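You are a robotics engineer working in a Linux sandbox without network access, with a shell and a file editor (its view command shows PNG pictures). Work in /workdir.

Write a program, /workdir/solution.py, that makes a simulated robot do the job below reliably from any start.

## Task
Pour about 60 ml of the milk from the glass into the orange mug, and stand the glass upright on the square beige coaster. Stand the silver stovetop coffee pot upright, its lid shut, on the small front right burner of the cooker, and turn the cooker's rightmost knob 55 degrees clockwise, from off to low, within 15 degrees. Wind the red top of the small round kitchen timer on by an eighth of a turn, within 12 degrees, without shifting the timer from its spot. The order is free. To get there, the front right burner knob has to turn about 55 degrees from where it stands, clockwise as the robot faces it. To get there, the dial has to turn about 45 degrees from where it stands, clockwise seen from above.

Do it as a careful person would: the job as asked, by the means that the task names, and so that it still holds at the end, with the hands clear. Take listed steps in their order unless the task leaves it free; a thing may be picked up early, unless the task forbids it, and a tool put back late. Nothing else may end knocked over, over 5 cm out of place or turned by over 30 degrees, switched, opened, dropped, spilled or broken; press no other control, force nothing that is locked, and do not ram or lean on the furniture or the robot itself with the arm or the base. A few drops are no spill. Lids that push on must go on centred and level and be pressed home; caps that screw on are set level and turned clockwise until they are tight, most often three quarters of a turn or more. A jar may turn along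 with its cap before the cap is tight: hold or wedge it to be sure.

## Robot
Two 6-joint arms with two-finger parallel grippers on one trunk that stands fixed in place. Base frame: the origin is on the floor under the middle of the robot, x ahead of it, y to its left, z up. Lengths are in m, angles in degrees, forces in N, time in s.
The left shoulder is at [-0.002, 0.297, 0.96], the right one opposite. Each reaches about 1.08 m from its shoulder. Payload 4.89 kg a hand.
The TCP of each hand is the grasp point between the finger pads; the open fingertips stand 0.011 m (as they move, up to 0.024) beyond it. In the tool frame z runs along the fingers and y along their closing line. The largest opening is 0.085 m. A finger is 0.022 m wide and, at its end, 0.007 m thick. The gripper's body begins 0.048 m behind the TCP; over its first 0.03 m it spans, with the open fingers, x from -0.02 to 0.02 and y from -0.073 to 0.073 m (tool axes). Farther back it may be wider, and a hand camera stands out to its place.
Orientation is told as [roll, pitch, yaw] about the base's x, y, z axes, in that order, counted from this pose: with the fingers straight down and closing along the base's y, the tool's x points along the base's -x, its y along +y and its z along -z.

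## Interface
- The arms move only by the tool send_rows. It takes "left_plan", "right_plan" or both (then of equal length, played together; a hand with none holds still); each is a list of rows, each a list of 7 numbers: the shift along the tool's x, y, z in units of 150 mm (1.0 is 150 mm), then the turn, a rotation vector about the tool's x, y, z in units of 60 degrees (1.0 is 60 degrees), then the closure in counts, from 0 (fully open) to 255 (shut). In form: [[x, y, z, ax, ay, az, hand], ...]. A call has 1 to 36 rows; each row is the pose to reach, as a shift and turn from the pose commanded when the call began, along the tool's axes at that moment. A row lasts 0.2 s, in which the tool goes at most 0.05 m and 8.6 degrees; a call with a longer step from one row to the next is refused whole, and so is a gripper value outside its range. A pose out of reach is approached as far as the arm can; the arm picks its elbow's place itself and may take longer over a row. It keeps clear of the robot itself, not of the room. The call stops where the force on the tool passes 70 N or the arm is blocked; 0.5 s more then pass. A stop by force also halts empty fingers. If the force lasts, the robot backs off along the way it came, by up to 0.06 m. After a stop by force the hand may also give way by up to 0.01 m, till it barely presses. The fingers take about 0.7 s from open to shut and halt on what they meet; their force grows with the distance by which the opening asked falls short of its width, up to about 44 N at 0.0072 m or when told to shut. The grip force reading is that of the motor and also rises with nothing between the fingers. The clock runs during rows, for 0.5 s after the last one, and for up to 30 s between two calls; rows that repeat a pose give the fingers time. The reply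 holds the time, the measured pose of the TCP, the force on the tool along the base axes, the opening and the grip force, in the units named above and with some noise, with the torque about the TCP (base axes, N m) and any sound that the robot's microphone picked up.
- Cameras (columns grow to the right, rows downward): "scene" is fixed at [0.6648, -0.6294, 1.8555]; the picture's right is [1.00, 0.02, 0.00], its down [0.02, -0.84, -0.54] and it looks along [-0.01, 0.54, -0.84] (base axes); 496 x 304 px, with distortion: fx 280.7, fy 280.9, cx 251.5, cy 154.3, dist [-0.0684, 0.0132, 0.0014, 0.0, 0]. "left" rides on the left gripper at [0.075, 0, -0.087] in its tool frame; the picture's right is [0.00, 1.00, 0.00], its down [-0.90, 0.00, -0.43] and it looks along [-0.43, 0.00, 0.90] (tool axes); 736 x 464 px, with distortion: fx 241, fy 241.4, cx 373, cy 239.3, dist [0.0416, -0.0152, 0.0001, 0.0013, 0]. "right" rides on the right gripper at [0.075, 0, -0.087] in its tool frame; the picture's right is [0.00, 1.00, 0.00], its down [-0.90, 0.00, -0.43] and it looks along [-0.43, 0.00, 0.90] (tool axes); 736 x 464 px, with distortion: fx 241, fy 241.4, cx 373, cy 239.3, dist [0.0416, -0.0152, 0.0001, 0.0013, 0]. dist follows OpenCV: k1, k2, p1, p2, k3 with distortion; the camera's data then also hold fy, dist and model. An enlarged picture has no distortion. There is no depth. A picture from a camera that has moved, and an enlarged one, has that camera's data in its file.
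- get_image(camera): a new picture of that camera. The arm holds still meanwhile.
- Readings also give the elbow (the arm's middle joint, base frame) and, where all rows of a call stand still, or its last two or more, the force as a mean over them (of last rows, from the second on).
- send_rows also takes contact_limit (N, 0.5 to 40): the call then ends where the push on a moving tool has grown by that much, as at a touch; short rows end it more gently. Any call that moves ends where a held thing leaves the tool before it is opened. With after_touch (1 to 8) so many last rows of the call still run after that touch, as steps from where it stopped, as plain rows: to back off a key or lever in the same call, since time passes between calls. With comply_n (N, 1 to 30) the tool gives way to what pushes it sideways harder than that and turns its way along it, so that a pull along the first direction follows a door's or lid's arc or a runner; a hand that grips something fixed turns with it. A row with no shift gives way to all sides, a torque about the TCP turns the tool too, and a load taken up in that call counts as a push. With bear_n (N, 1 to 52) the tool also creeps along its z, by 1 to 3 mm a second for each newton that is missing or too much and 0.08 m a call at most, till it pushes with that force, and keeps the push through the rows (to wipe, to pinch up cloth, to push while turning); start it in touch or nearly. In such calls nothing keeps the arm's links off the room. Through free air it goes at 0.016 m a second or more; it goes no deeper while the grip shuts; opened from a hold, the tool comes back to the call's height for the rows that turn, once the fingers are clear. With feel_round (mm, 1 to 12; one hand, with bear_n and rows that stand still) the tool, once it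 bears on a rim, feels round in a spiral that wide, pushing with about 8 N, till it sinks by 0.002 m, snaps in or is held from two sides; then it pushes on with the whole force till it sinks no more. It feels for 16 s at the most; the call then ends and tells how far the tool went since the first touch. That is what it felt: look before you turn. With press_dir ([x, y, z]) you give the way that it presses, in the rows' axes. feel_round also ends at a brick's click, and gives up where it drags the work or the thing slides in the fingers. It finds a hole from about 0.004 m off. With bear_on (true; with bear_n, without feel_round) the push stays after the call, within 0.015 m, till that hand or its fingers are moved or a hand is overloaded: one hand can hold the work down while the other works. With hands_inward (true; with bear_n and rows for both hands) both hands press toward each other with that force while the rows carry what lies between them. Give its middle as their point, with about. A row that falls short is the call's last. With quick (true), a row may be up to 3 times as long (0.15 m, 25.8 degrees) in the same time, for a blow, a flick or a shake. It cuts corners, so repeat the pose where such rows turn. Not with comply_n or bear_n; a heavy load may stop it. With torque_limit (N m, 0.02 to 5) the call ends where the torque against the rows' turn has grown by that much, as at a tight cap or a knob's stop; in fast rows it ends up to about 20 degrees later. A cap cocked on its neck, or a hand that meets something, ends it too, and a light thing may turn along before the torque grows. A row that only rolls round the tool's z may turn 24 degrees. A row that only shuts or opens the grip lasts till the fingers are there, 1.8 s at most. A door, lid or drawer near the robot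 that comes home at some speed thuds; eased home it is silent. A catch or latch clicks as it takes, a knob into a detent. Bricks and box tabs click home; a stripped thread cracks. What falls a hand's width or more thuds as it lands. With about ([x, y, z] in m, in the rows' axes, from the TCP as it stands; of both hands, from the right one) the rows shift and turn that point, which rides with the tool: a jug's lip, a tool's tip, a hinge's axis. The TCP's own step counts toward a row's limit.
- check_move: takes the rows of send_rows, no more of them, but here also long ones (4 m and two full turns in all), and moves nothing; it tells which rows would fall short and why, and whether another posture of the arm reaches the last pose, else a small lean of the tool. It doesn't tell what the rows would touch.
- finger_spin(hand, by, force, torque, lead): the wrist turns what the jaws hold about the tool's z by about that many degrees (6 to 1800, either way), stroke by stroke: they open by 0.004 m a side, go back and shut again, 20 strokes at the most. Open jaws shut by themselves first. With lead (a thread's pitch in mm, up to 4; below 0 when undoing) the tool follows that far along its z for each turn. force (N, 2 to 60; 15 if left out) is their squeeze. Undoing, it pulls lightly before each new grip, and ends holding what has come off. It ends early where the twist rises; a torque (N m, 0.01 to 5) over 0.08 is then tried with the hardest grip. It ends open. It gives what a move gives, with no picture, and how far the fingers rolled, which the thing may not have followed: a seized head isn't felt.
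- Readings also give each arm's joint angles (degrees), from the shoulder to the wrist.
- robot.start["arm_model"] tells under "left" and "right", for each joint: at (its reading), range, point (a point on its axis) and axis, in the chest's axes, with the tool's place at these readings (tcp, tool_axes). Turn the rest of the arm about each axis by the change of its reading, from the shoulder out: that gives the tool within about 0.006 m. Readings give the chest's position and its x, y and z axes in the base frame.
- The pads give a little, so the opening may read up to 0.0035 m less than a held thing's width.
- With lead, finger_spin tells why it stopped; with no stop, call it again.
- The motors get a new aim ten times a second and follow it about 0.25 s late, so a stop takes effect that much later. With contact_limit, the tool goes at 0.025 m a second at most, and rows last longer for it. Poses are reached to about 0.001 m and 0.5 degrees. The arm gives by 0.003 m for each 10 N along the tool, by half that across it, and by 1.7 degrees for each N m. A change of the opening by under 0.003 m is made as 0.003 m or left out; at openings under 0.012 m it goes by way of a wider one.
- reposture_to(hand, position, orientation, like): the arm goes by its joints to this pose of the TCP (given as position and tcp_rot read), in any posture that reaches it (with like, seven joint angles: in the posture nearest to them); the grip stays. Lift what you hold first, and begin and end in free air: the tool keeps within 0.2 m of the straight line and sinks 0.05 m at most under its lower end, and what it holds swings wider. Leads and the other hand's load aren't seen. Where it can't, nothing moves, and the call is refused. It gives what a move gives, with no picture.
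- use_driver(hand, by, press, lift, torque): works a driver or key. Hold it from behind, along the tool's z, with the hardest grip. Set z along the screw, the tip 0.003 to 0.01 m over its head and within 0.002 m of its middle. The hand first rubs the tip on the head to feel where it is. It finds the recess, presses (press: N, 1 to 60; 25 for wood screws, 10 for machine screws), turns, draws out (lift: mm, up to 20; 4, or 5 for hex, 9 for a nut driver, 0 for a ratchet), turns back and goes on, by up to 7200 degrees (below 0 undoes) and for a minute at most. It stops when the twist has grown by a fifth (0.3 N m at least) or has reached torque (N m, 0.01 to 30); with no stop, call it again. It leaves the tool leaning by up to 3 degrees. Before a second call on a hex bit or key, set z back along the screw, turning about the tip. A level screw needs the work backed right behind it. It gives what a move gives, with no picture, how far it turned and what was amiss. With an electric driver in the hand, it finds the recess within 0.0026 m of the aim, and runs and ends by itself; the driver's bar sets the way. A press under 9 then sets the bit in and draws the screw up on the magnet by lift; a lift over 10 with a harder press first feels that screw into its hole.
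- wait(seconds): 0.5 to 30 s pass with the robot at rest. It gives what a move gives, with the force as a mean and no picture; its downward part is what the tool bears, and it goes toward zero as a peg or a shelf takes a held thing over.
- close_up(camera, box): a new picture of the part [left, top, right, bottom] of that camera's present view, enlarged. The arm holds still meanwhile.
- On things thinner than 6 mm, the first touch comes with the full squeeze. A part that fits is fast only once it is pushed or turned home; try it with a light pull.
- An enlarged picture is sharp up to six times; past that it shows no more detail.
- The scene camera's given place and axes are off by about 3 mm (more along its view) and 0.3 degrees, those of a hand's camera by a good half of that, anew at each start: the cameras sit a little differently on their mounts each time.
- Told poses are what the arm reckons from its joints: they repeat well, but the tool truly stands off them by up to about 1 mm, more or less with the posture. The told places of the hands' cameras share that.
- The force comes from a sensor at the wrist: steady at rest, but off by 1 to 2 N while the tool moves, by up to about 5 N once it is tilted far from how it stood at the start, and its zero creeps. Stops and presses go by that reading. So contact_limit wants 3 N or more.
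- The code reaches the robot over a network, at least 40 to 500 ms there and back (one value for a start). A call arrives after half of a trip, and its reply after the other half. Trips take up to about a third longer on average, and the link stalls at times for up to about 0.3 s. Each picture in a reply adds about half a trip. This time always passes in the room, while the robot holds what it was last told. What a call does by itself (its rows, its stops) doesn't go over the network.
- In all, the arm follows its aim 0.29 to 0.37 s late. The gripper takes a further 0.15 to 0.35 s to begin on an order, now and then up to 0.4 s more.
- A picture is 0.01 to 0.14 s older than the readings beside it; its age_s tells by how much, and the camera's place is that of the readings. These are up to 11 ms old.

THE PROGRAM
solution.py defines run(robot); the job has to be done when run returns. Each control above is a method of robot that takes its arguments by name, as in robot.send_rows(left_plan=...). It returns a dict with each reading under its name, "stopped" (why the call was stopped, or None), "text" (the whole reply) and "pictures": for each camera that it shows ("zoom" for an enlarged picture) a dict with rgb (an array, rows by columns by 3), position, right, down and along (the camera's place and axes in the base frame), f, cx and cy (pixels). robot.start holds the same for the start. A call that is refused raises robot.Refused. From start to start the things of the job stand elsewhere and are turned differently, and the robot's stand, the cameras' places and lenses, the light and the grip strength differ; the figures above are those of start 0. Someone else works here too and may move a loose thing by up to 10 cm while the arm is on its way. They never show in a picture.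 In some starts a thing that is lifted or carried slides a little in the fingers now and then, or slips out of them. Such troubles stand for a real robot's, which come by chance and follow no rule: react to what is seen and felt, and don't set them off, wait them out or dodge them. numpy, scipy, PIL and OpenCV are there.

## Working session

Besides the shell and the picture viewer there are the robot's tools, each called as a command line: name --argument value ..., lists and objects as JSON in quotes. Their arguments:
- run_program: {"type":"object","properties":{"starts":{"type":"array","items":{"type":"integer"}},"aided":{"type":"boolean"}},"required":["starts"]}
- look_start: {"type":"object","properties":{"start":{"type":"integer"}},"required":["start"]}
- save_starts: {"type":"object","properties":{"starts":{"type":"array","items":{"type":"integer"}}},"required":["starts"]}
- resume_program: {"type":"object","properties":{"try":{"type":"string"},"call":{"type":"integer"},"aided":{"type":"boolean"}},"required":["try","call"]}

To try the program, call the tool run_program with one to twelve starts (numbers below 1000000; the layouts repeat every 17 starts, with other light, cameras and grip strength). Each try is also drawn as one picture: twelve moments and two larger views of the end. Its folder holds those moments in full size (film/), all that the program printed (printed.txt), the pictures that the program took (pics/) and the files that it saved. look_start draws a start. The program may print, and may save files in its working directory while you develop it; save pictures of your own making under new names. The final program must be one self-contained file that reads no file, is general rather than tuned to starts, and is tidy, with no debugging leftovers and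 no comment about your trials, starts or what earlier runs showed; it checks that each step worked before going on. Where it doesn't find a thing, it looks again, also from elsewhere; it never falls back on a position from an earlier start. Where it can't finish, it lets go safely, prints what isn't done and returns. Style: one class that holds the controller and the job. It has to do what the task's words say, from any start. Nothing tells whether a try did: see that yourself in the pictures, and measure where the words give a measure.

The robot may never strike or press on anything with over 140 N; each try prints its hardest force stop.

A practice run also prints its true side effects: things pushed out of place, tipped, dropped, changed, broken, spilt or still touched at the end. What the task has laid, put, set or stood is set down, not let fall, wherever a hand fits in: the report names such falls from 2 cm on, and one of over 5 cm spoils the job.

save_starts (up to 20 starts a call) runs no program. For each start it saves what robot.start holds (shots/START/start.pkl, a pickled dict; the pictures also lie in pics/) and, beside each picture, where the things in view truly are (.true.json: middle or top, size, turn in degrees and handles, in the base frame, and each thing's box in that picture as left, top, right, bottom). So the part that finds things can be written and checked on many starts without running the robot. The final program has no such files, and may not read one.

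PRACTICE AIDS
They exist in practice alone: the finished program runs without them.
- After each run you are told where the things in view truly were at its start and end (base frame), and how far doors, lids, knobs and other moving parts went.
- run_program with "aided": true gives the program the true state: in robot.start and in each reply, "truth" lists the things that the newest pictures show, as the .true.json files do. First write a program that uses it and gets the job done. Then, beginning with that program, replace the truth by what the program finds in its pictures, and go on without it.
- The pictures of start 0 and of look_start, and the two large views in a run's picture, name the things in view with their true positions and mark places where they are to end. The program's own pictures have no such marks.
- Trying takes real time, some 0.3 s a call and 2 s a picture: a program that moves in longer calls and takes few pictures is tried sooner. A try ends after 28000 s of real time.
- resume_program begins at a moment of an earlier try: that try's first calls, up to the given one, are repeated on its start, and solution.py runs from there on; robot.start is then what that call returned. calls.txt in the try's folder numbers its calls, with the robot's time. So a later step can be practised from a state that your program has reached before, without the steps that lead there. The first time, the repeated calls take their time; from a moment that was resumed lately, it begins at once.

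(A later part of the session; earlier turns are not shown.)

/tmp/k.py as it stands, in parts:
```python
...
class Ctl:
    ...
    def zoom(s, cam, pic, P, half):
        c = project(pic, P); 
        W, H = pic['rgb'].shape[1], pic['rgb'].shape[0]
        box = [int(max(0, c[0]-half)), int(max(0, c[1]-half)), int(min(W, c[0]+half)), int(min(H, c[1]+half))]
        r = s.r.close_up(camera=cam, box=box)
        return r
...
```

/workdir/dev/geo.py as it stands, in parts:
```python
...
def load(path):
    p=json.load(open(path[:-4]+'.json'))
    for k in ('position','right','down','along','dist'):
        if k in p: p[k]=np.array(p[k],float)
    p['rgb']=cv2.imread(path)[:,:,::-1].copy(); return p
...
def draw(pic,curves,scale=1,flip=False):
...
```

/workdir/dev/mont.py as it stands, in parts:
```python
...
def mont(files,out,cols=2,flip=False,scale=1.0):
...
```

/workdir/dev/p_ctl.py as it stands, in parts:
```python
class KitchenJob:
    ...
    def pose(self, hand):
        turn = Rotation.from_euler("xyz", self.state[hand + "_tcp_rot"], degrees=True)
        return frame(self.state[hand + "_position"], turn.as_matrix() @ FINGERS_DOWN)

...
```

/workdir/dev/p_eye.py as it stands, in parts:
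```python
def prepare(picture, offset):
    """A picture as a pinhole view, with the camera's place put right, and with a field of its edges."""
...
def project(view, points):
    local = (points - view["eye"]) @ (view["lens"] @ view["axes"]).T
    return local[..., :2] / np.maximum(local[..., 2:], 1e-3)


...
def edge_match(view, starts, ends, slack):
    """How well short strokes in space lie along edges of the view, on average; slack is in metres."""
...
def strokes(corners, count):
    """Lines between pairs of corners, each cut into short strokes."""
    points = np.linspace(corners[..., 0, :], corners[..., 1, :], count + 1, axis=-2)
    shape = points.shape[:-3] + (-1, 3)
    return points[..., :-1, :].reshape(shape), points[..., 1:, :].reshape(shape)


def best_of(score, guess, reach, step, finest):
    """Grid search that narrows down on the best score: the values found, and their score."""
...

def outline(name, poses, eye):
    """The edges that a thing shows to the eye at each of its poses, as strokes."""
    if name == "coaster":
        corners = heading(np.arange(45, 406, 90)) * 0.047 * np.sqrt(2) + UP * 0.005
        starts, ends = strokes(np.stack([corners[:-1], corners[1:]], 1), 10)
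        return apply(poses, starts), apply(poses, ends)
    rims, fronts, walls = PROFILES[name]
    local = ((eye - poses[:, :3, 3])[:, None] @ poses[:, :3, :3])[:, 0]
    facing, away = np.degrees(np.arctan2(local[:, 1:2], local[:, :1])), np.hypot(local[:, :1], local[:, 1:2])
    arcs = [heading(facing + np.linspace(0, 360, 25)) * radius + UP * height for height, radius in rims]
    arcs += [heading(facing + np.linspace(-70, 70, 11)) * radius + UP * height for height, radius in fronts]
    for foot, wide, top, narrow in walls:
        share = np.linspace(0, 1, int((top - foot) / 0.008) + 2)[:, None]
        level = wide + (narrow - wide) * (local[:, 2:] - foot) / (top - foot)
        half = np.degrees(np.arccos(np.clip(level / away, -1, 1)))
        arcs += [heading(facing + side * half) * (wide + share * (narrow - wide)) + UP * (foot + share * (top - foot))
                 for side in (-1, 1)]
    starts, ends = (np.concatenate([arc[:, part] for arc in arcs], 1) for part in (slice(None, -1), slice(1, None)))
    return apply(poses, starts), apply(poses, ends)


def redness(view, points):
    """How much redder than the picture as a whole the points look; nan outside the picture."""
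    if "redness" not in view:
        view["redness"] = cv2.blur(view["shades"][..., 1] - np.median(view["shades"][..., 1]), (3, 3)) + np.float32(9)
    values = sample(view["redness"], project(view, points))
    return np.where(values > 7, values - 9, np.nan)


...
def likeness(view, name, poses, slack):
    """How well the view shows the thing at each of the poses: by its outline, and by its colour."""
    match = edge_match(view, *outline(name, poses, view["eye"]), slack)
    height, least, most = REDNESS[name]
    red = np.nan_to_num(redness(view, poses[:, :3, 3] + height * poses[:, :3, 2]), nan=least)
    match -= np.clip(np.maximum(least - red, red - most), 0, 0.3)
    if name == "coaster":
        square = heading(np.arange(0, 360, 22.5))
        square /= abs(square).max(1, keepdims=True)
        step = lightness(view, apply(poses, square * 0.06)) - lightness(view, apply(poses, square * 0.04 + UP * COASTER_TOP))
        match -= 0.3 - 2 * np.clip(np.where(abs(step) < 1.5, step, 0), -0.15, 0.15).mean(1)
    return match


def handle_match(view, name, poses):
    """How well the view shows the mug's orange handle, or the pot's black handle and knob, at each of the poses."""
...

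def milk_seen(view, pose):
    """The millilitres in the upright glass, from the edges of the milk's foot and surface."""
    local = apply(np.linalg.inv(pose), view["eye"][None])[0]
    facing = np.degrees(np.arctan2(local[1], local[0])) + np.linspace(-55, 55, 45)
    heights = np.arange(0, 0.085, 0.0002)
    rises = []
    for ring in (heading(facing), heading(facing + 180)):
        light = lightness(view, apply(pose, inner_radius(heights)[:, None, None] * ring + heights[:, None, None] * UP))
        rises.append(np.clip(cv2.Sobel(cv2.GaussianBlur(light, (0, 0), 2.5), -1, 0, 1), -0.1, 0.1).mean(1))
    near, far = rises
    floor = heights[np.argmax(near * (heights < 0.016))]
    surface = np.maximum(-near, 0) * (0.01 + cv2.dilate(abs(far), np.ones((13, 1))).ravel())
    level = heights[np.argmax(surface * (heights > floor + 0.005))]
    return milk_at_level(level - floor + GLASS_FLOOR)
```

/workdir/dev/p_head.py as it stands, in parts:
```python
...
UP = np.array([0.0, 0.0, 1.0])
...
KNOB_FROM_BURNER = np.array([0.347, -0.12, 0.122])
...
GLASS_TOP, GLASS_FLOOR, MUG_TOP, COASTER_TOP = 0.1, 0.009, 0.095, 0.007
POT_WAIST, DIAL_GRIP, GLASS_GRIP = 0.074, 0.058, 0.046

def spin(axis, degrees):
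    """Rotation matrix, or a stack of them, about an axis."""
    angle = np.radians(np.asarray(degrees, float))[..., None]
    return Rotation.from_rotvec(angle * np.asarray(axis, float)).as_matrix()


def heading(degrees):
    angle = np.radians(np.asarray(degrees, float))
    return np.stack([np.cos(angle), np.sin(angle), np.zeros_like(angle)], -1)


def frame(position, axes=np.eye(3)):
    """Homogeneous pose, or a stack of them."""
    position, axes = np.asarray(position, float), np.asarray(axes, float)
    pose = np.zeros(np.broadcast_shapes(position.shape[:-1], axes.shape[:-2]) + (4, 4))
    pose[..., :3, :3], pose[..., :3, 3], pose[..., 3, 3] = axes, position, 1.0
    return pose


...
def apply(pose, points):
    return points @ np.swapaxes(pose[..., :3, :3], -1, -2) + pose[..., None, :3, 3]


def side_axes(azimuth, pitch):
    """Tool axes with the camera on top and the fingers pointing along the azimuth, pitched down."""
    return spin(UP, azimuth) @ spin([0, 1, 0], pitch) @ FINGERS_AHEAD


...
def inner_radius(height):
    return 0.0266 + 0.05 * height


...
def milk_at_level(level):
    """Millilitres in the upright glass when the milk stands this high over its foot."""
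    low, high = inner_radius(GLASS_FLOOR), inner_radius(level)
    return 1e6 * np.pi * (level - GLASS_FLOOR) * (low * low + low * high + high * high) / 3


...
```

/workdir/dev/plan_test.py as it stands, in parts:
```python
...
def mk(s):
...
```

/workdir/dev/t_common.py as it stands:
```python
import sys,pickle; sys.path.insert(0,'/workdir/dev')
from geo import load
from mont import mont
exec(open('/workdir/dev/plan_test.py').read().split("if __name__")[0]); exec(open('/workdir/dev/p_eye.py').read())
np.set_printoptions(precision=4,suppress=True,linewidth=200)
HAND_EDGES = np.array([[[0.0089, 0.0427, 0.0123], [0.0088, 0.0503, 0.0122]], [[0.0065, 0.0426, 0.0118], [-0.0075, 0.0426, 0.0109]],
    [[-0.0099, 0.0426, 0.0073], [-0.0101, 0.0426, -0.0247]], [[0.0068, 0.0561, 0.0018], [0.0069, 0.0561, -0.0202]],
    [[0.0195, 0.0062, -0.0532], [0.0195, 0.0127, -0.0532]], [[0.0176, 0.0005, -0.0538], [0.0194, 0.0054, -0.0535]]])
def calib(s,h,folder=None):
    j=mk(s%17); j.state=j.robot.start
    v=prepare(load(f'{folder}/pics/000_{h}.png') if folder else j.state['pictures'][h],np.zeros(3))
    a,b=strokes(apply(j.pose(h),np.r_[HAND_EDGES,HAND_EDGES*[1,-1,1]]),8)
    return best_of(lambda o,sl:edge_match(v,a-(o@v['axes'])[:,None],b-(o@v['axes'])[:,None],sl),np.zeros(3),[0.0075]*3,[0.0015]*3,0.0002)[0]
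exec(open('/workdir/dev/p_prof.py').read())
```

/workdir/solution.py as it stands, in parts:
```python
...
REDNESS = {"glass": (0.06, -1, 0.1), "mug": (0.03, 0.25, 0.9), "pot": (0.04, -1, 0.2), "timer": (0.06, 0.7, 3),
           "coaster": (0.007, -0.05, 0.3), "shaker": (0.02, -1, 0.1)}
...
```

View /workdir/start0/pics/000_scene.png

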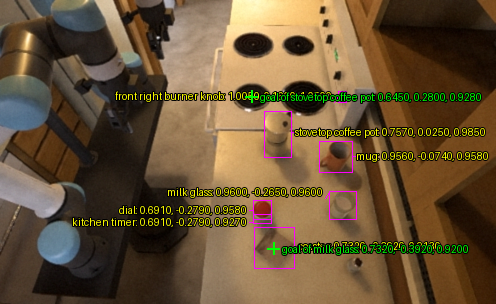

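```bash
cd /workdir; python3 dev/mont.py /tmp/m.png 2 1 runs/006_start1/pics/002_left.png runs/006_start1/pics/004_right.png runs/006_start1/pics/003_zoom.png runs/006_start1/pics/005_zoom.png; ls runs/005_start0/pics/*.png | tr '\n' ' '; cat dev/mont.py; cat runs/006_start1/pics/003_zoom.json
```

```text
runs/005_start0/pics/000_left.png runs/005_start0/pics/000_right.png runs/005_start0/pics/000_scene.png runs/005_start0/pics/003_left.png runs/005_start0/pics/004_right.png runs/005_start0/pics/008_left.png runs/005_start0/pics/009_right.png runs/005_start0/pics/012_left.png runs/005_start0/pics/014_left.png runs/005_start0/pics/017_left.png runs/005_start0/pics/020_left.png runs/005_start0/pics/024_left.png runs/005_start0/pics/027_right.png runs/005_start0/pics/028_zoom.png runs/005_start0/pics/032_left.png runs/005_start0/pics/038_left.png runs/005_start0/pics/041_left.png runs/005_start0/pics/042_zoom.png runs/005_start0/pics/044_left.png runs/005_start0/pics/053_left.png runs/005_start0/pics/054_zoom.png runs/005_start0/pics/060_right.png runs/005_start0/pics/061_zoom.png runs/005_start0/pics/063_right.png runs/005_start0/pics/068_right.png runs/005_start0/pics/072_right.png runs/005_start0/pics/076_right.png runs/005_start0/pics/077_zoom.png runs/005_start0/pics/080_right.png runs/005_start0/pics/081_left.png runs/005_start0/pics/082_zoom.png runs/005_start0/pics/091_right.png runs/005_start0/pics/092_zoom.png runs/005_start0/pics/096_right.png runs/005_start0/pics/097_left.png runs/005_start0/pics/098_zoom.png runs/005_start0/pics/106_right.png runs/005_start0/pics/107_zoom.png runs/005_start0/pics/111_right.png runs/005_start0/pics/112_left.png runs/005_start0/pics/113_zoom.png runs/005_start0/pics/121_right.png runs/005_start0/pics/122_zoom.png runs/005_start0/pics/125_right.png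 runs/005_start0/pics/130_right.png runs/005_start0/pics/131_zoom.png runs/005_start0/pics/136_right.png runs/005_start0/pics/138_zoom.png runs/005_start0/pics/146_right.png runs/005_start0/pics/147_zoom.png import sys,cv2,numpy as np
def mont(files,out,cols=2,flip=False,scale=1.0):
    ims=[cv2.imread(f) if isinstance(f,str) else f for f in files]
    H=max(i.shape[0] for i in ims); W=max(i.shape[1] for i in ims)
    L=[]
    for f,i in zip(files,ims):
        if flip: i=i[::-1,::-1]
        c=np.zeros((H,W,3),np.uint8); c[:i.shape[0],:i.shape[1]]=i
        if isinstance(f,str): cv2.putText(c,'/'.join(f.split('/')[-3:]),(5,15),0,0.5,(0,255,255),1)
        L.append(c)
    while len(L)%cols: L.append(np.zeros((H,W,3),np.uint8))
    m=np.vstack([np.hstack(L[i:i+cols]) for i in range(0,len(L),cols)])
    if scale!=1: m=cv2.resize(m,None,fx=scale,fy=scale,interpolation=cv2.INTER_AREA)
    cv2.imwrite(out,m)
if __name__=='__main__':
    a=sys.argv[1:]; flip='-f' in a; a=[x for x in a if x!='-f']
    mont(a[3:],a[0],int(a[1]),flip,float(a[2]))
{"position": [0.3425, 0.1702, 1.3414], "right": [-0.0041, 1.0, 0.0015], "down": [0.5941, 0.0012, 0.8044], "along": [0.8044, 0.0042, -0.5941], "f": 416.9, "cx": 675.0, "cy": 376.9, "age_s": 0.045}
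```

View /tmp/m.png

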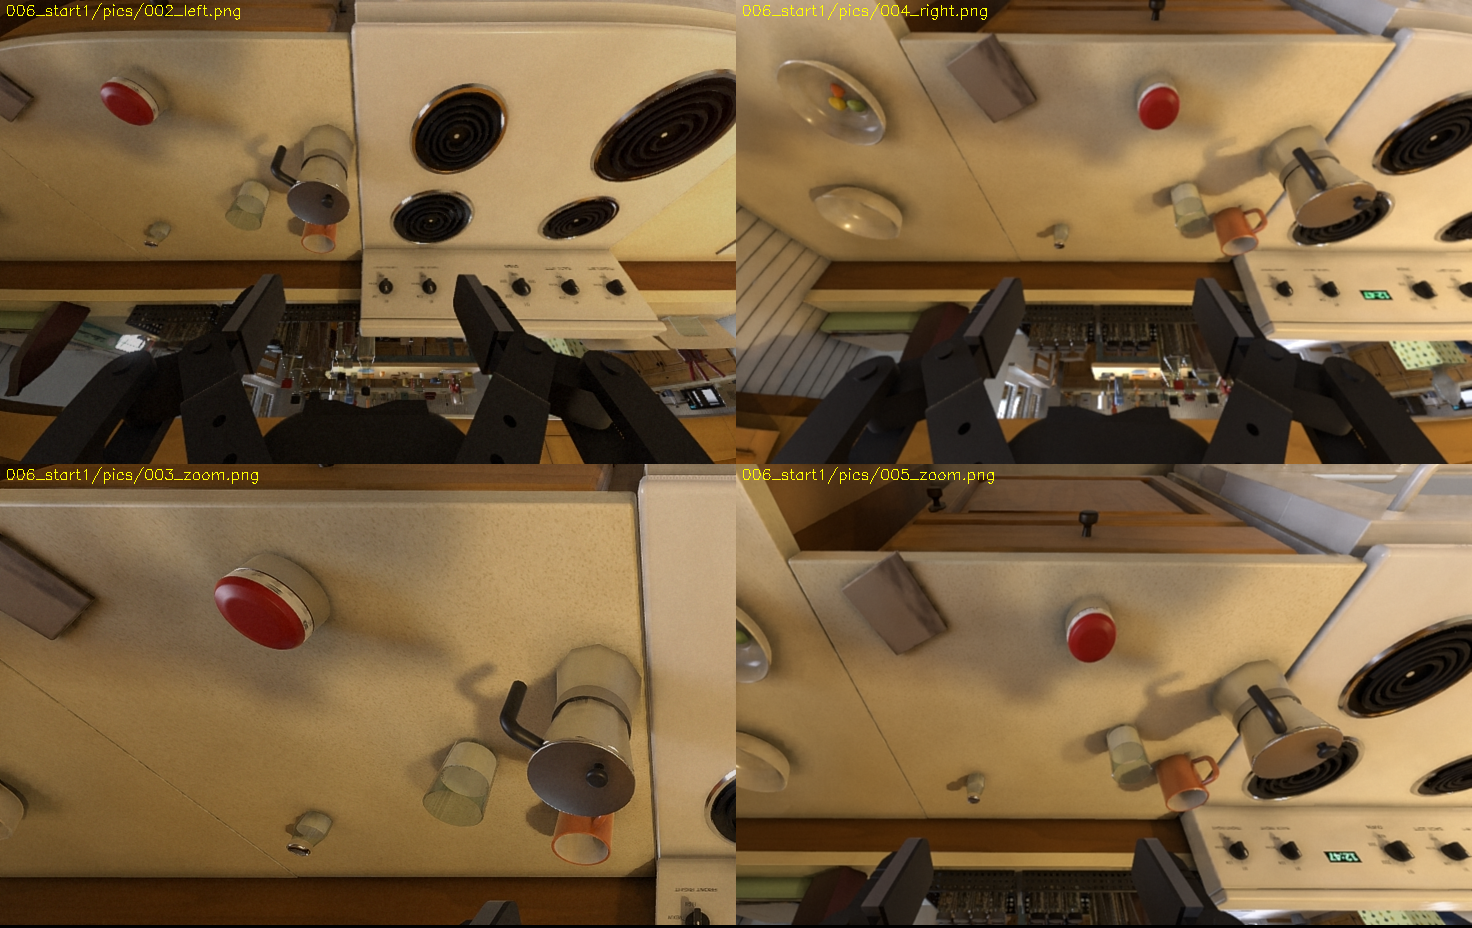

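```bash
cd /workdir; python3 - <<'E'
import json
for s in (0,5,11):
    T={}
    for c in ['scene','left','right']:
        for t in json.load(open(f'shots/{s}/pics/000_{c}.true.json'))['things']: T.setdefault(t['name'],t)
    if s==0:
        for k,t in T.items(): print({a:b for a,b in t.items() if a!='box'})
    print(s,[(k,t.get('now')) for k,t in T.items() if 'now' in t])
E
for s in 2 3 4 8 11 12 13 14; do echo == $s; cut -c1-200 runs/007_start$s/printed.txt; done; python3 dev/mont.py /tmp/m.png 2 0.8 runs/005_start0/pics/042_zoom.png runs/005_start0/pics/054_zoom.png runs/005_start0/pics/138_zoom.png runs/005_start0/pics/147_zoom.png
```

```text
{'name': 'milk glass', 'centre': [0.96, -0.265, 0.96], 'size': [0.068, 0.066, 0.1], 'yaw': 173.0, 'tilt': 0, 'foot_top_z': [0.91, 1.01]}
{'name': 'mug', 'centre': [0.956, -0.074, 0.958], 'size': [0.119, 0.08, 0.095], 'yaw': -154.0, 'tilt': 0, 'foot_top_z': [0.91, 1.005], 'handles': [[0.909, -0.097, 0.964]]}
{'name': 'coaster', 'centre': [0.732, -0.392, 0.913], 'size': [0.095, 0.095, 0.007], 'yaw': 144.0, 'tilt': 0, 'foot_top_z': [0.91, 0.917]}
{'name': 'stovetop coffee pot', 'centre': [0.757, 0.025, 0.985], 'size': [0.138, 0.1, 0.151], 'yaw': 54.0, 'tilt': 0, 'foot_top_z': [0.91, 1.061], 'handles': [[0.793, 0.073, 1.023]]}
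{'name': 'front right burner', 'top': [0.645, 0.28, 0.928], 'size': [0.144, 0.144], 'yaw': -90.0}
{'name': 'front right burner knob', 'centre': [1.005, 0.16, 1.05], 'handles': [[0.997, 0.16, 1.05]], 'moves': 'turns', 'axis': [1.0, 0.0, 0.0], 'pivot': [1.015, 0.16, 1.05], 'now': 0.0, 'shut_open': [0.0, 165.0]}
{'name': 'dial', 'centre': [0.691, -0.279, 0.958], 'moves': 'turns', 'axis': [0.0, 0.0, -1.0], 'pivot': [0.691, -0.279, 0.949], 'now': 0.0, 'shut_open': [0.0, 355.0]}
{'name': 'kitchen timer', 'centre': [0.691, -0.279, 0.927], 'size': [0.062, 0.062, 0.034], 'yaw': -5.0, 'tilt': 0, 'foot_top_z': [0.91, 0.944]}
0 [('front right burner knob', 0.0), ('dial', 0.0)]
5 [('front right burner knob', 0.0), ('dial', 0.0), ('stovetop coffee pot lid', -0.0)]
11 [('front right burner knob', 0.0), ('dial', 0.0)]
== 2
2 {'grip': 0.04, 'pitch': 14, 'gamma': 40, 'short': 0.005, 'extra': 0, 'pre': 10, 'rate': 35, 'hold': 8, 'back': 40}
before [ 2.8 -2.   0. ] 0.52 [1.310146e+02 5.920000e-02 7.600000e-03]
in hand [ 1.5 -2.6  0. ] 0.43 [1.271806e+02 5.780000e-02 8.000000e-04]
pour [-12. -52.] lip over rim [0.032 0.017] onset 53.1 end 65.8
Traceback (most recent call last):
  File "solution.py", line 687, in run
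    print(j.follow(h, j.pour_poses(grip, *o, tilts, onset)[0], **({'quick': True} if max(P['rate'], P['back']) > 42 else {})))
          ~~~~~~~~^^^^^^^^^^^^^^^^^^^^^^^^^^^^^^^^^^^^^^^^^^^^^^^^^^^^^^^^^^^^^^^^^^^^^^^^^^^^^^^^^^^^^^^^^^^^^^^^^^^^^^^^^^^
  File "solution.py", line 335, in follow
    self.state = self.robot.send_rows(**{hand + "_plan": self.rows(hand, part)}, **options)
                 ~~~~~~~~~~~~~~~~~~~~^^^^^^^^^^^^^^^^^^^^^^^^^^^^^^^^^^^^^^^^^^^^^^^^^^^^^^
Refused: row 1 steps farther than a row can; nothing moved
== 3
3 {'grip': 0.04, 'pitch': 14, 'gamma': 60, 'short': 0.005, 'extra': 0, 'pre': 10, 'rate': 35, 'hold': 8, 'back': 40}
before [ 4.5 -1.7  0. ] 0.53 [1.45974e+02 6.46000e-02 6.60000e-03]
in hand [ 2.2 -0.5  0. ] 0.45 [1.487741e+02 6.560000e-02 7.800000e-03]
pour [ 20. -40.] lip over rim [0.048 0.019] onset 49.0 end 62.7
None
in hand after [2.6 0.8 0. ] 0.41 [1.056187e+02 4.980000e-02 5.200000e-03]
after [ 5.1 -2.1  0. ] 0.47 [1.848657e+02 7.820000e-02 7.200000e-03]
left the glass -38.9
== 4
4 {'grip': 0.04, 'pitch': 14, 'gamma': 40, 'short': 0.005, 'extra': 0, 'pre': 10, 'rate': 10, 'hold': 8, 'back': 40}
before [ 2.5 -2.8  0. ] 0.43 [1.201083e+02 5.520000e-02 7.400000e-03]
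in hand [ 1.7 -0.9  0. ] 0.31 [1.222777e+02 5.600000e-02 4.000000e-03]
pour [  1. -39.] lip over rim [0.029 0.016] onset 55.7 end 68.1
None
in hand after [ 0.7 -1.4  0. ] 0.31 [9.97921e+01 4.76000e-02 2.40000e-03]
after [ 1.5 -4.8  0. ] 0.52 [7.23331e+01 3.70000e-02 6.80000e-03]
left the glass 47.8
== 8
8 {'grip': 0.04, 'pitch': 14, 'gamma': 90, 'short': 0.005, 'extra': 12, 'pre': 10, 'rate': 35, 'hold': 1, 'back': 40}
before [1.7 2.6 0. ] 0.55 [1.239087e+02 5.660000e-02 7.400000e-03]
in hand [0.2 1.4 0. ] 0.42 [1.277272e+02 5.800000e-02 9.400000e-03]
pour [ 24. 114.] lip over rim [0.061 0.01 ] onset 54.9 end 79.3
None
in hand after [0.4 1.6 0. ] 0.36 [5.37599e+01 2.96000e-02 7.60000e-03]
after [1.5 1.9 0. ] 0.57 [5.07937e+01 2.84000e-02 7.40000e-03]
left the glass 73.1
== 11
11 {'grip': 0.04, 'pitch': 14, 'gamma': 90, 'short': -0.012, 'extra': 0, 'pre': 10, 'rate': 35, 'hold': 8, 'back': 40}
before [3.7 0.9 0. ] 0.53 [1.222777e+02 5.600000e-02 7.400000e-03]
in hand [0.6 0.6 0. ] 0.35 [1.376296e+02 6.160000e-02 1.380000e-02]
pour [ 15. 105.] lip over rim [0.063 0.055] onset 55.2 end 67.7
None
in hand after [1.5 1.1 0. ] 0.31 [9.24401e+01 4.48000e-02 1.02000e-02]
after [4.3 0.9 0. ] 0.51 [8.05159e+01 4.02000e-02 6.20000e-03]
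left the glass 41.8
== 12
12 {'grip': 0.04, 'pitch': 14, 'gamma': 60, 'short': 0.005, 'extra': 12, 'pre': 10, 'rate': 35, 'hold': 1, 'back': 40}
before [ 3.2 -2.3  0. ] 0.57 [1.168652e+02 5.400000e-02 7.000000e-03]
in hand [ 0.6 -1.8  0. ] 0.48 [1.244531e+02 5.680000e-02 1.060000e-02]
pour [  8. -52.] lip over rim [0.027 0.01 ] onset 56.5 end 80.8
None
in hand after [1.2 0.6 0. ] 0.46 [4.68585e+01 2.68000e-02 4.80000e-03]
after [ 3.5 -1.1  0. ] 0.53 [4.53886e+01 2.62000e-02 6.40000e-03]
left the glass 71.5
== 13
13 {'grip': 0.04, 'pitch': 14, 'gamma': 90, 'short': 0.005, 'extra': 18, 'pre': 10, 'rate': 80, 'hold': 1, 'back': 80}
before [-0.5 -3.9  0. ] 0.38 [1.493353e+02 6.580000e-02 7.200000e-03]
in hand [ 0.6 -2.   0. ] 0.27 [1.493353e+02 6.580000e-02 5.200000e-03]
pour [ 20. 110.] lip over rim [0.067 0.025] onset 48.0 end 80.1
None
in hand after [-1.1 -1.5  0. ] 0.34 [7.6413e+01 3.8600e-02 1.3800e-02]
after [ 2.3 -2.8  0. ] 0.45 [5.87318e+01 3.16000e-02 6.80000e-03]
left the glass 90.6
== 14
14 {'grip': 0.04, 'pitch': 14, 'gamma': 90, 'short': 0.005, 'extra': 0, 'pre': 10, 'rate': 35, 'hold': 8, 'back': 40}
before [ 4.8 -0.4  0. ] 0.47 [1.420695e+02 6.320000e-02 6.800000e-03]
in hand [ 3.2 -1.2  0. ] 0.36 [1.454151e+02 6.440000e-02 7.400000e-03]
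pour [ 26. 116.] lip over rim [0.065 0.053] onset 50.2 end 63.5
None
in hand after [2.2 0.  0. ] 0.35 [3.80864e+01 2.32000e-02 8.00000e-03]
after [ 2.5 -5.6  0. ] 0.51 [1.813634e+02 7.700000e-02 7.000000e-03]
left the glass -39.3
```

View /tmp/m.png

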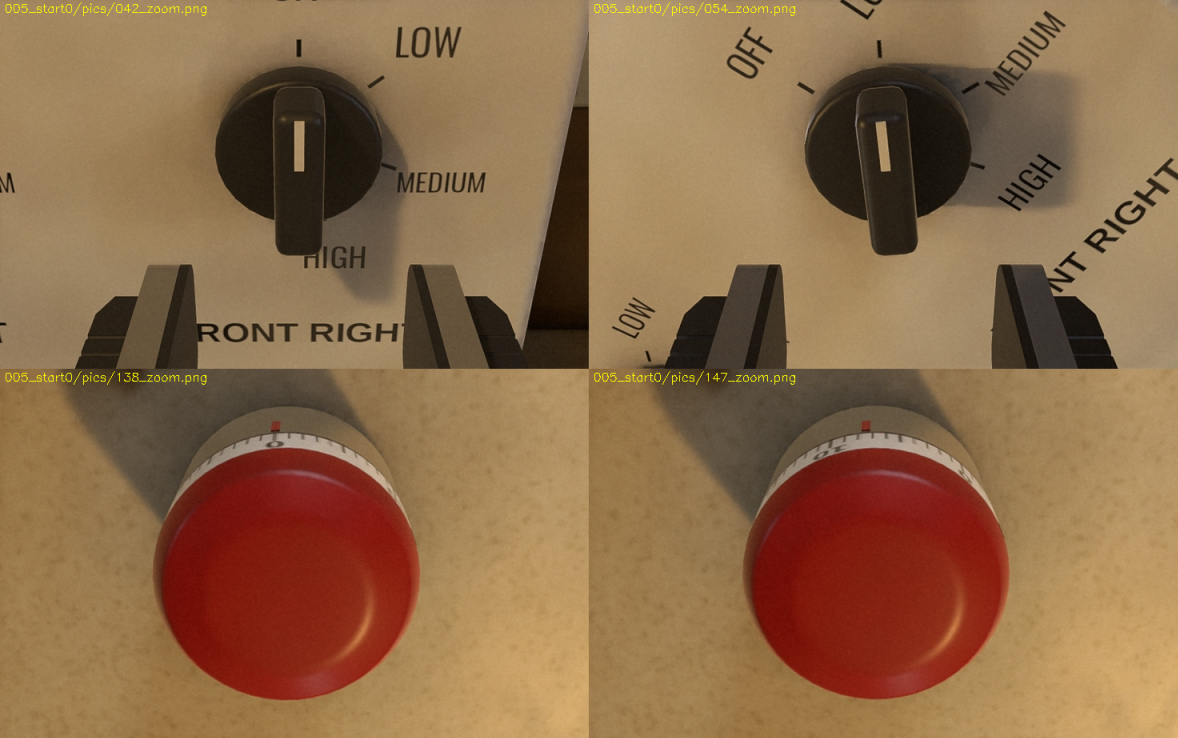

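```bash
cd /workdir; cat > dev/p_prof.py <<'E'


# Round things: whole rims (height, radius), rims seen from the front only, and walls (foot, radius, top, radius).
PROFILES = {
    "glass": ([(0.1, 0.0327)], [(0.0003, 0.0278), (0.0088, 0.0269)],
              [(0.004, 0.0289, 0.098, 0.0336), (0.012, 0.0269, 0.04, 0.0283)]),
    "mug": ([(0.095, 0.038)], [(0.0005, 0.0375)], [(0, 0.0377, 0.095, 0.0392)]),
    "pot": ([(0.155, 0.049)], [(0.001, 0.048), (0.082, 0.039)],
            [(0, 0.0485, 0.06, 0.039), (0.066, 0.0402, 0.082, 0.0402), (0.088, 0.0378, 0.15, 0.049)]),
    "timer": ([(0.056, 0.029)], [(0.002, 0.031), (0.0345, 0.031), (0.0495, 0.0305)], [(0, 0.0305, 0.052, 0.0302)]),
    "shaker": ([(0.067, 0.012)], [(0, 0.019), (0.055, 0.014)], [(0, 0.02, 0.034, 0.021), (0.034, 0.021, 0.055, 0.013)])}

# Flat things: circles (x, y, z, radius) and rectangles (x, z, half length, half width).
DRAWINGS = {
    "coaster": ([], [(0, 0.005, 0.047, 0.047)]),
    "cooker": ([(0, 0, -0.002, 0.079), (0.225, 0, -0.002, 0.094), (0, 0.37, -0.002, 0.1), (0.225, 0.37, -0.002, 0.077)], []),
    "knob": ([(0, 0, -0.016, 0.02)], [(0, 0, 0.019, 0.0056), (0.011, 0, 0.006, 0.0011)])}

# Where a thing's colour is probed (height, distance from its axis toward the eye), and the least and most redness there.
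COLOURS = {"glass": (0.06, 0, -1, 0.1), "mug": (0.045, 0.038, 0.25, 0.9), "pot": (0.04, 0.04, -1, 0.2),
           "timer": (0.06, 0, 0.7, 3), "coaster": (0.007, 0, -0.05, 0.3), "shaker": (0.02, 0, -1, 0.1)}
HANDLES = {
    "mug": [(0.05, 0, 0.079), (0.062, 0, 0.078), (0.072, 0, 0.068), (0.073, 0, 0.05), (0.069, 0, 0.032), (0.058, 0, 0.022)],
    "pot": [(0.06, 0, 0.14), (0.074, 0, 0.138), (0.079, 0, 0.122), (0.079, 0, 0.108), (0.079, 0, 0.094),
            (0, -0.027, 0.172), (0, -0.027, 0.168)]}

# Edges of one open finger and of the palm, in the tool frame; they tell how a hand's camera sits on its mount.
HAND_EDGES = np.array([
    [[0.0089, 0.0427, 0.0123], [0.0088, 0.0503, 0.0122]], [[0.0065, 0.0426, 0.0118], [-0.0075, 0.0426, 0.0109]],
    [[-0.0099, 0.0426, 0.0073], [-0.0101, 0.0426, -0.0247]], [[0.0068, 0.0561, 0.0018], [0.0069, 0.0561, -0.0202]],
    [[0.0195, 0.0062, -0.0532], [0.0195, 0.0127, -0.0532]], [[0.0176, 0.0005, -0.0538], [0.0194, 0.0054, -0.0535]]])
E
sed -i 's/GLASS_GRIP = 0.074, 0.058, 0.046/GLASS_GRIP = 0.074, 0.058, 0.04/' dev/p_head.py
python3 - <<'E'
import re
s=open('/workdir/dev/p_eye.py').read()
a=s.index('def outline('); b=s.index('    rims, fronts, walls = PROFILES[name]')
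s=s[:a]+'''def drawing(name):
    """The edges of a flat thing in its own frame, as strokes."""
    circles, rectangles = DRAWINGS[name]
    loops = [heading(np.arange(0, 361, 12)) * radius + [x, y, z] for x, y, z, radius in circles]
    square = heading(np.degrees(np.arctan(np.linspace(-1, 1, 9))) + np.arange(0, 360, 90)[:, None])
    square /= abs(square).max(-1, keepdims=True)
    loops += [side * [length, width, 0] + [x, 0, z] for x, z, length, width in rectangles for side in square]
    return np.concatenate([loop[:-1] for loop in loops]), np.concatenate([loop[1:] for loop in loops])


def outline(name, poses, eye):
    """The edges that a thing shows to the eye at each of its poses, as strokes."""
    if name in DRAWINGS:
        return [apply(poses, points) for points in drawing(name)]
'''+s[b:]
s=s.replace('''    height, least, most = REDNESS[name]
    red = np.nan_to_num(redness(view, poses[:, :3, 3] + height * poses[:, :3, 2]), nan=least)
    match -= np.clip(np.maximum(least - red, red - most), 0, 0.3)
''','''    if name in COLOURS:
        height, out, least, most = COLOURS[name]
        facing = (view["eye"] - poses[:, :3, 3]) * [1, 1, 0]
        probes = poses[:, :3, 3] + height * poses[:, :3, 2] + out * facing / np.linalg.norm(facing, axis=1)[:, None]
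        red = np.nan_to_num(redness(view, probes), nan=least)
        match -= np.clip(np.maximum(least - red, red - most), 0, 0.3)
''')
s=s.replace("    return match\n\n\ndef handle_match","    return np.maximum(match, 0)\n\n\ndef handle_match")
open('/workdir/dev/p_eye.py','w').write(s)
E
cat > /tmp/t1.py <<'E'
exec(open('/workdir/dev/t_common.py').read())
import glob,json
from geo import draw
f='runs/005_start0'; off=calib(0,'left',f); print(off)
K=np.array([0.645,0.28,0.928])+KNOB_FROM_BURNER
A=np.array([[0,0,-1],[0,1,0],[1,0,0.]])
print(np.linalg.det(A))
ims=[]
for p in ('042','054'):
    pic=load(f'{f}/pics/{p}_zoom.png'); v=prepare(pic,off)
    P=lambda q: frame(K+q[:,:3],spin([1,0,0],q[:,3])@A)
    t=time.time()
    g,sc=best_of(lambda q,sl:likeness(v,'knob',P(q),sl),[0,0,0,80],[0.004,0.008,0.008,100],[0.002,0.002,0.002,5],0.0004)
    print(g,sc,time.time()-t)
    a,b=outline('knob',P(g[None]),v['eye']); pic['position']=v['eye']
    ims.append(draw(pic,[np.array([x,y]) for x,y in zip(a[0],b[0])]))
mont(ims,'/tmp/m.png',2)
E
python3 /tmp/t1.py; ls /tmp/glassviews.pkl; ls runs/007_start3/pics/*.png
```

```text
[-0.001  -0.0007 -0.0051]
1.0
[ 0.0018  0.0005 -0.0012  0.4   ] 0.5923240640689923 0.18639373779296875
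[ 0.0016  0.0011 -0.0003 49.2   ] 0.6549984517227854 0.14682865142822266
/tmp/glassviews.pkl
runs/007_start3/pics/000_left.png
runs/007_start3/pics/000_right.png
runs/007_start3/pics/000_scene.png
runs/007_start3/pics/002_right.png
runs/007_start3/pics/006_zoom.png
runs/007_start3/pics/007_zoom.png
runs/007_start3/pics/012_zoom.png
runs/007_start3/pics/018_zoom.png
runs/007_start3/pics/022_zoom.png
runs/007_start3/pics/028_zoom.png
```

View /tmp/m.png

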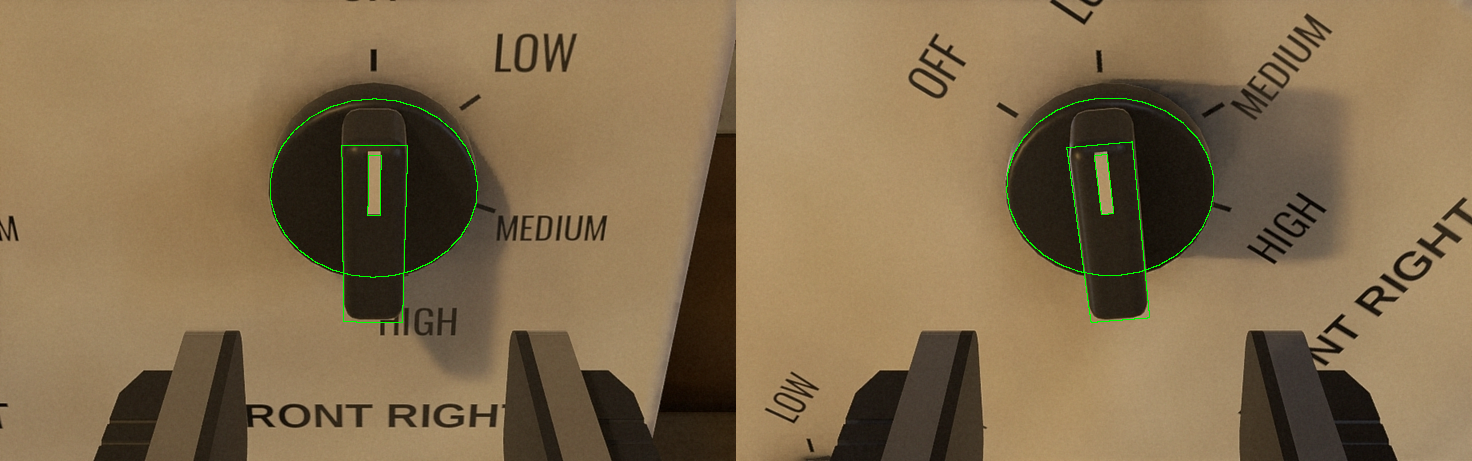

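```bash
cd /workdir; cat > /tmp/t2.py <<'E'
exec(open('/workdir/dev/t_common.py').read())
import glob,json
from geo import draw
G=pickle.load(open('/tmp/glassviews.pkl','rb')); print(type(G),len(G)); x=G[0] if isinstance(G,list) else list(G.items())[0]; print([type(y) for y in x], [y for y in x if not isinstance(y,dict)])
E
python3 /tmp/t2.py
```

```text
<class 'list'> 15
[<class 'dict'>, <class 'numpy.ndarray'>, <class 'int'>] [array([ 0.869, -0.367,  0.91 ]), 2]
```

```bash
cd /workdir; cat > /tmp/t2.py <<'E'
exec(open('/workdir/dev/t_common.py').read())
import glob,json
from geo import draw
G=pickle.load(open('/tmp/glassviews.pkl','rb'))
def milk_seen(view, pose, dbg=None):
    heights = np.arange(GLASS_FLOOR+0.005, 0.085, 0.0003)
    local = apply(np.linalg.inv(pose), view["eye"][None])[0]
    facing = np.degrees(np.arctan2(local[1], local[0]))
    out=[]
    for mid in (0,180):
        ring = heading(facing + mid + np.linspace(-65,65,40))
        points = apply(pose, inner_radius(heights)[:, None, None] * ring + heights[:, None, None] * UP)
        out.append(edge_match(view, points[:, :-1], points[:, 1:], 0.0003))
    return heights,out
ims=[];plots=[]
for v,p,s in G:
    g,sc=best_of(lambda q,sl:likeness(v,'glass',frame(p+q),sl),[0,0,0],[0.008,0.008,0.004],[0.002]*3,0.0004)
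    P=frame(p+g); h,(n,f)=milk_seen(v,P)
    both=np.sqrt(np.clip(n,0,1)*np.clip(cv2.dilate(f,np.ones((9,1))).ravel(),0,1))
    k=both.argmax(); k2=(n+f).argmax()
    print(s,g*1000,round(sc,2),'level',round(h[k],4),round(h[k2],4),round(h[n.argmax()],4),round(h[f.argmax()],4),np.round([n[k],f[k]],2),round(milk_at_level(h[k]),1))
    im=np.clip((np.exp(v['shades'][...,0])-10)*1.3,0,255).astype(np.uint8); im=cv2.cvtColor(im,cv2.COLOR_GRAY2BGR)
    for u in project(v,apply(P,heading(np.arange(0,360,8))*inner_radius(h[k])+UP*h[k])): cv2.circle(im,tuple(int(x) for x in u),1,(0,255,0),-1)
    im=im[:,130:606].copy()
    for c,col in ((n,(0,0,255)),(f,(255,128,0))):
        cv2.polylines(im,[np.c_[c*100+20,460-h*5000].astype(np.int32)],False,col,1)
    ims.append(im)
mont(ims,'/tmp/m.png',5,scale=0.8)
E
python3 /tmp/t2.py
```

```text
2 [-0.24 -1.12  1.12] 0.59 level 0.0602 0.0599 0.0602 0.0599 [0.52 0.54] 129.2
4 [-0.24 -2.8   1.12] 0.53 level 0.0563 0.056 0.0563 0.056 [0.56 0.41] 118.5
4 [-2.   -3.52  1.68] 0.6 level 0.0386 0.038 0.0386 0.038 [0.66 0.39] 71.8
3 [ 0.16 -0.48  2.32] 0.68 level 0.0653 0.0653 0.0653 0.0653 [0.71 0.9 ] 143.4
3 [-0.48  0.    2.48] 0.62 level 0.0485 0.0482 0.0485 0.0482 [0.48 0.45] 97.6
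12 [ 0.08 -1.2   1.6 ] 0.68 level 0.0542 0.0542 0.0542 0.0542 [0.71 0.9 ] 112.8
12 [-0.24 -1.12  1.44] 0.61 level 0.0278 0.0275 0.0278 0.0269 [0.66 0.29] 44.7
14 [ 1.2  -2.48  2.  ] 0.56 level 0.0638 0.0638 0.0638 0.0635 [0.69 0.39] 139.2
14 [ 0.16 -1.68  2.32] 0.68 level 0.0476 0.0476 0.0476 0.0473 [0.66 0.51] 95.2
8 [-0.24  0.56  1.12] 0.64 level 0.0575 0.0572 0.0575 0.0572 [0.78 0.7 ] 121.8
8 [-1.12  0.8   1.44] 0.65 level 0.0302 0.0299 0.0302 0.0293 [0.73 0.3 ] 50.7
11 [-0.32  2.32  2.64] 0.65 level 0.0566 0.0563 0.0566 0.056 [0.58 0.33] 119.3
11 [-0.24  1.52  1.92] 0.63 level 0.0425 0.0422 0.0425 0.0419 [0.44 0.22] 81.9
13 [-2.64 -0.88  1.44] 0.5 level 0.0668 0.0665 0.0668 0.0665 [0.52 0.66] 147.6
13 [-1.44 -2.8   1.44] 0.56 level 0.0341 0.0338 0.0341 0.0818 [0.5  0.08] 60.4
```

View /tmp/m.png

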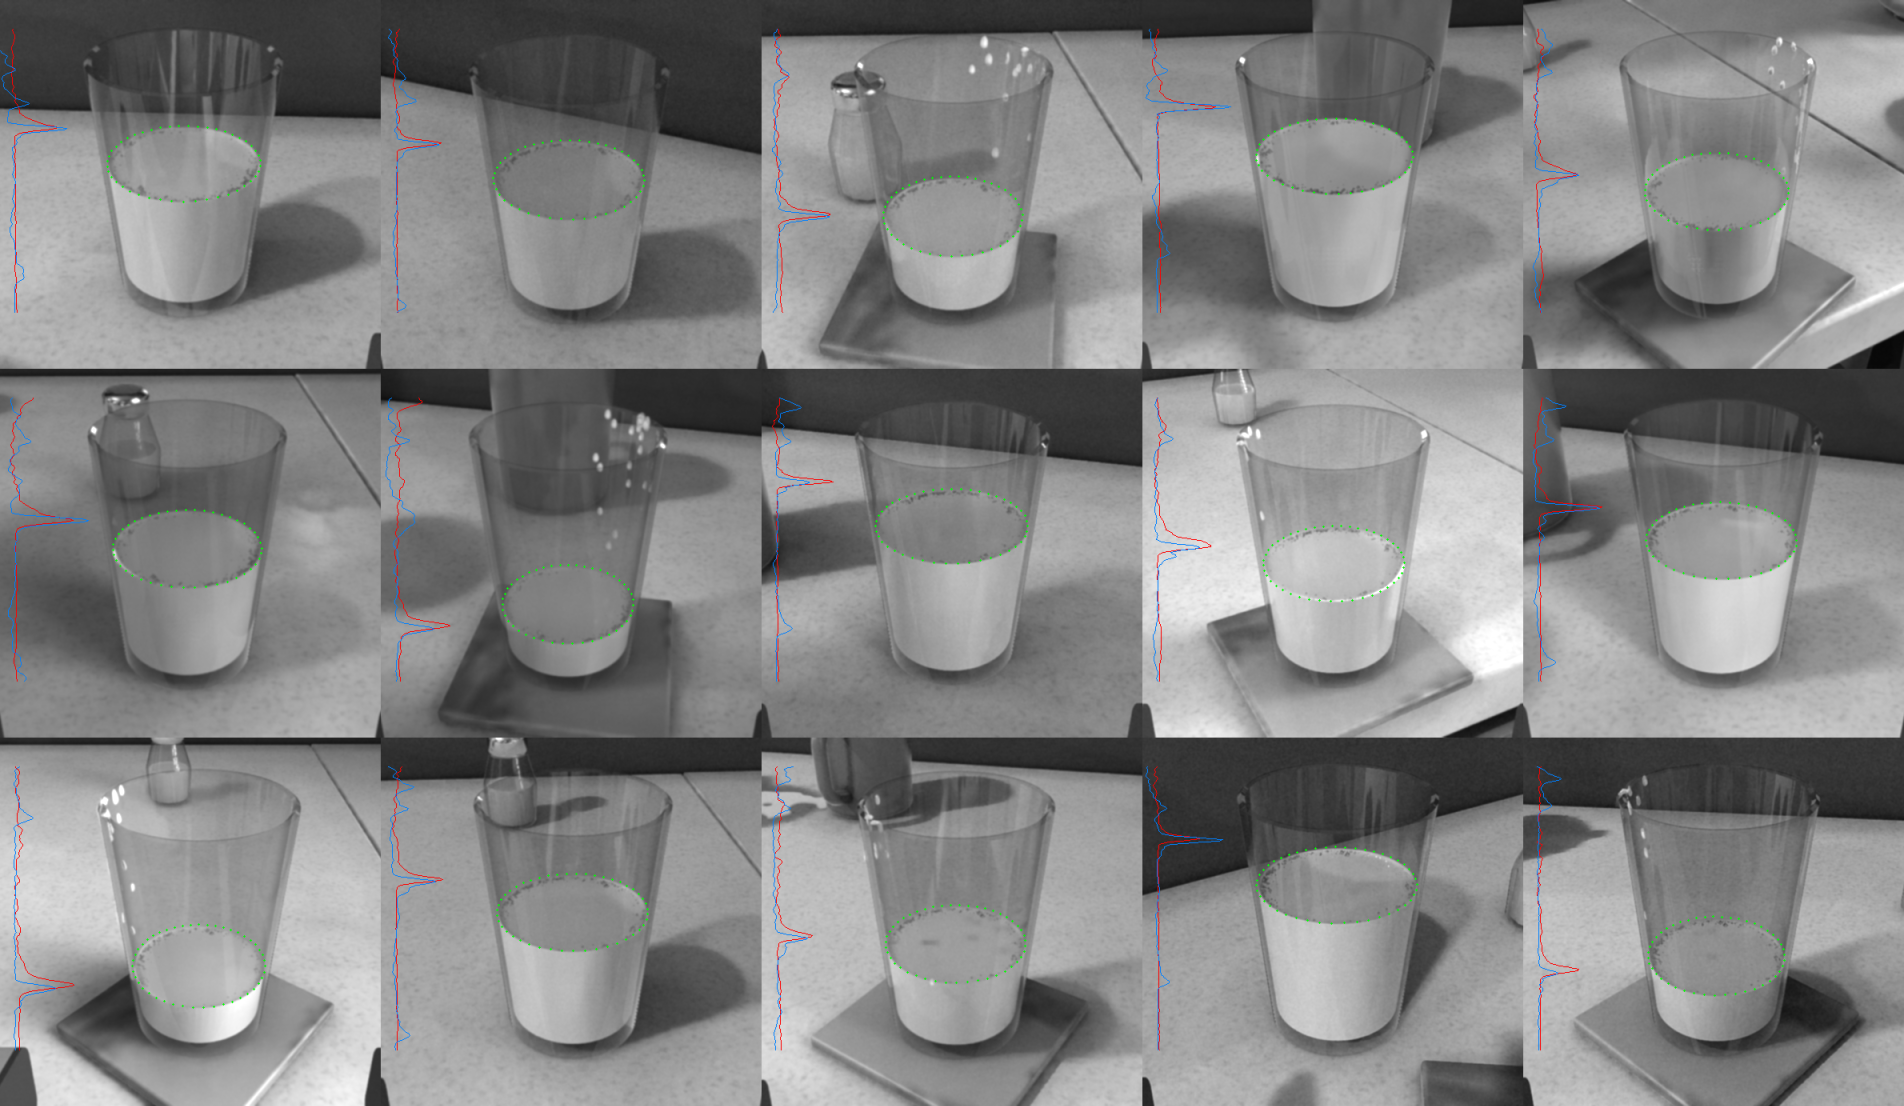

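```bash
cd /workdir; python3 - <<'E'
s=open('/workdir/dev/p_eye.py').read()
a=s.index('def milk_seen(')
s=s[:a]+'''def milk_seen(view, pose):
    """The millilitres in the upright glass, from the ring of the milk's surface, and how clear that ring is."""
    heights = np.arange(GLASS_FLOOR + 0.004, 0.085, 0.0003)[:, None, None]
    rings = apply(pose, inner_radius(heights) * heading(np.arange(0, 361, 4)) + heights * UP)
    match = edge_match(view, rings[:, :-1], rings[:, 1:], 0)
    return milk_at_level(heights.ravel()[match.argmax()]), match.max()
'''
open('/workdir/dev/p_eye.py','w').write(s)
E
cat > /tmp/t3.py <<'E'
exec(open('/workdir/dev/t_common.py').read())
import glob,json
ims=[]
for s in (3,4,8,11,12,13,14):
    f=f'runs/007_start{s}'; off=calib(s,'right',f); Z=sorted(glob.glob(f+'/pics/*zoom.png'))
    j=mk(s); j.state=j.robot.start; p0=load(f+'/pics/000_right.png')
    mount=np.linalg.inv(j.pose('right'))@frame(p0['position'],np.array([p0['right'],p0['down'],p0['along']]).T)
    for k in (2,4):
        pic=load(Z[k]); v=prepare(pic,off)
        tool=frame(pic['position'],v['axes'].T)@np.linalg.inv(mount)
        grip=np.linalg.inv(frame(UP*0.04,side_axes(0,14)))
        P=tool@grip
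        def poses(q): # slide up, slide ahead, side, pitch
            return tool@frame(0*q[:,:3],spin([0,1,0],q[:,3]))@grip@frame(q[:,:3])
        t=time.time()
        g,sc=best_of(lambda q,sl:likeness(v,'glass',poses(q),sl),[0,0,0,0],[0.008,0.002,0.016,12],[0.002,0.002,0.002,2],0.0004)
        P=poses(g[None])[0]; m=milk_seen(v,P)
        print(s,k,g*[1000,1000,1000,1],round(sc,2),likeness(v,'glass',(tool@grip)[None],0.0004),np.round(m,2),round(time.time()-t,1))
        im=pic['rgb'][:,:,::-1].copy(); a,b=outline('glass',P[None],v['eye'])
        for u in project(v,a[0]): cv2.circle(im,tuple(int(x) for x in u),2,(0,255,0),-1)
        hs=np.arange(0.01,0.09,0.0001); h=hs[np.argmin(abs(milk_at_level(hs)-m[0]))]
        for u in project(v,apply(P,heading(np.arange(0,360,8))*inner_radius(h)+UP*h)): cv2.circle(im,tuple(int(x) for x in u),1,(0,0,255),-1)
        ims.append(im[:,130:606])
mont(ims,'/tmp/m.png',5,scale=0.8)
E
python3 /tmp/t3.py
```

```text
3 2 [-0.32  0.    0.8   0.  ] 0.57 [0.5147] [143.07   0.68] 0.1
3 4 [ 1.2  -0.32  1.12 -2.24] 0.49 [0.3846] [95.74  0.46] 0.1
4 2 [ 0.16 -0.32  1.44 -0.72] 0.38 [0.2748] [117.43   0.34] 0.1
4 4 [ 0.88  0.    1.2  -0.32] 0.34 [0.239] [69.28  0.36] 0.1
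8 2 [ 0.48 -0.32  2.    0.  ] 0.56 [0.3252] [121.51   0.55] 0.1
8 4 [ 0.72 -0.32  2.    0.32] 0.48 [0.3116] [48.93  0.39] 0.1
11 2 [ 1.12  0.    2.   -0.4 ] 0.43 [0.2612] [118.24   0.44] 0.1
11 4 [ 1.52 -0.48  2.   -0.16] 0.38 [0.1842] [80.06  0.39] 0.1
12 2 [0.  0.  1.2 0. ] 0.55 [0.4157] [113.36   0.72] 0.1
12 4 [-0.24  0.    1.12 -0.32] 0.53 [0.4141] [44.49  0.46] 0.1
13 2 [-0.32 -0.32  2.32 -0.88] 0.37 [0.2004] [147.28   0.45] 0.1
13 4 [ 5.44  0.32 -8.64 -4.8 ] 0.3 [0.2235] [80.06  0.34] 0.1
14 2 [ 1.52  0.32  0.96 -0.32] 0.47 [0.2072] [138.05   0.33] 0.1
14 4 [ 1.28  0.    1.44 -0.08] 0.46 [0.2516] [94.16  0.45] 0.1
```

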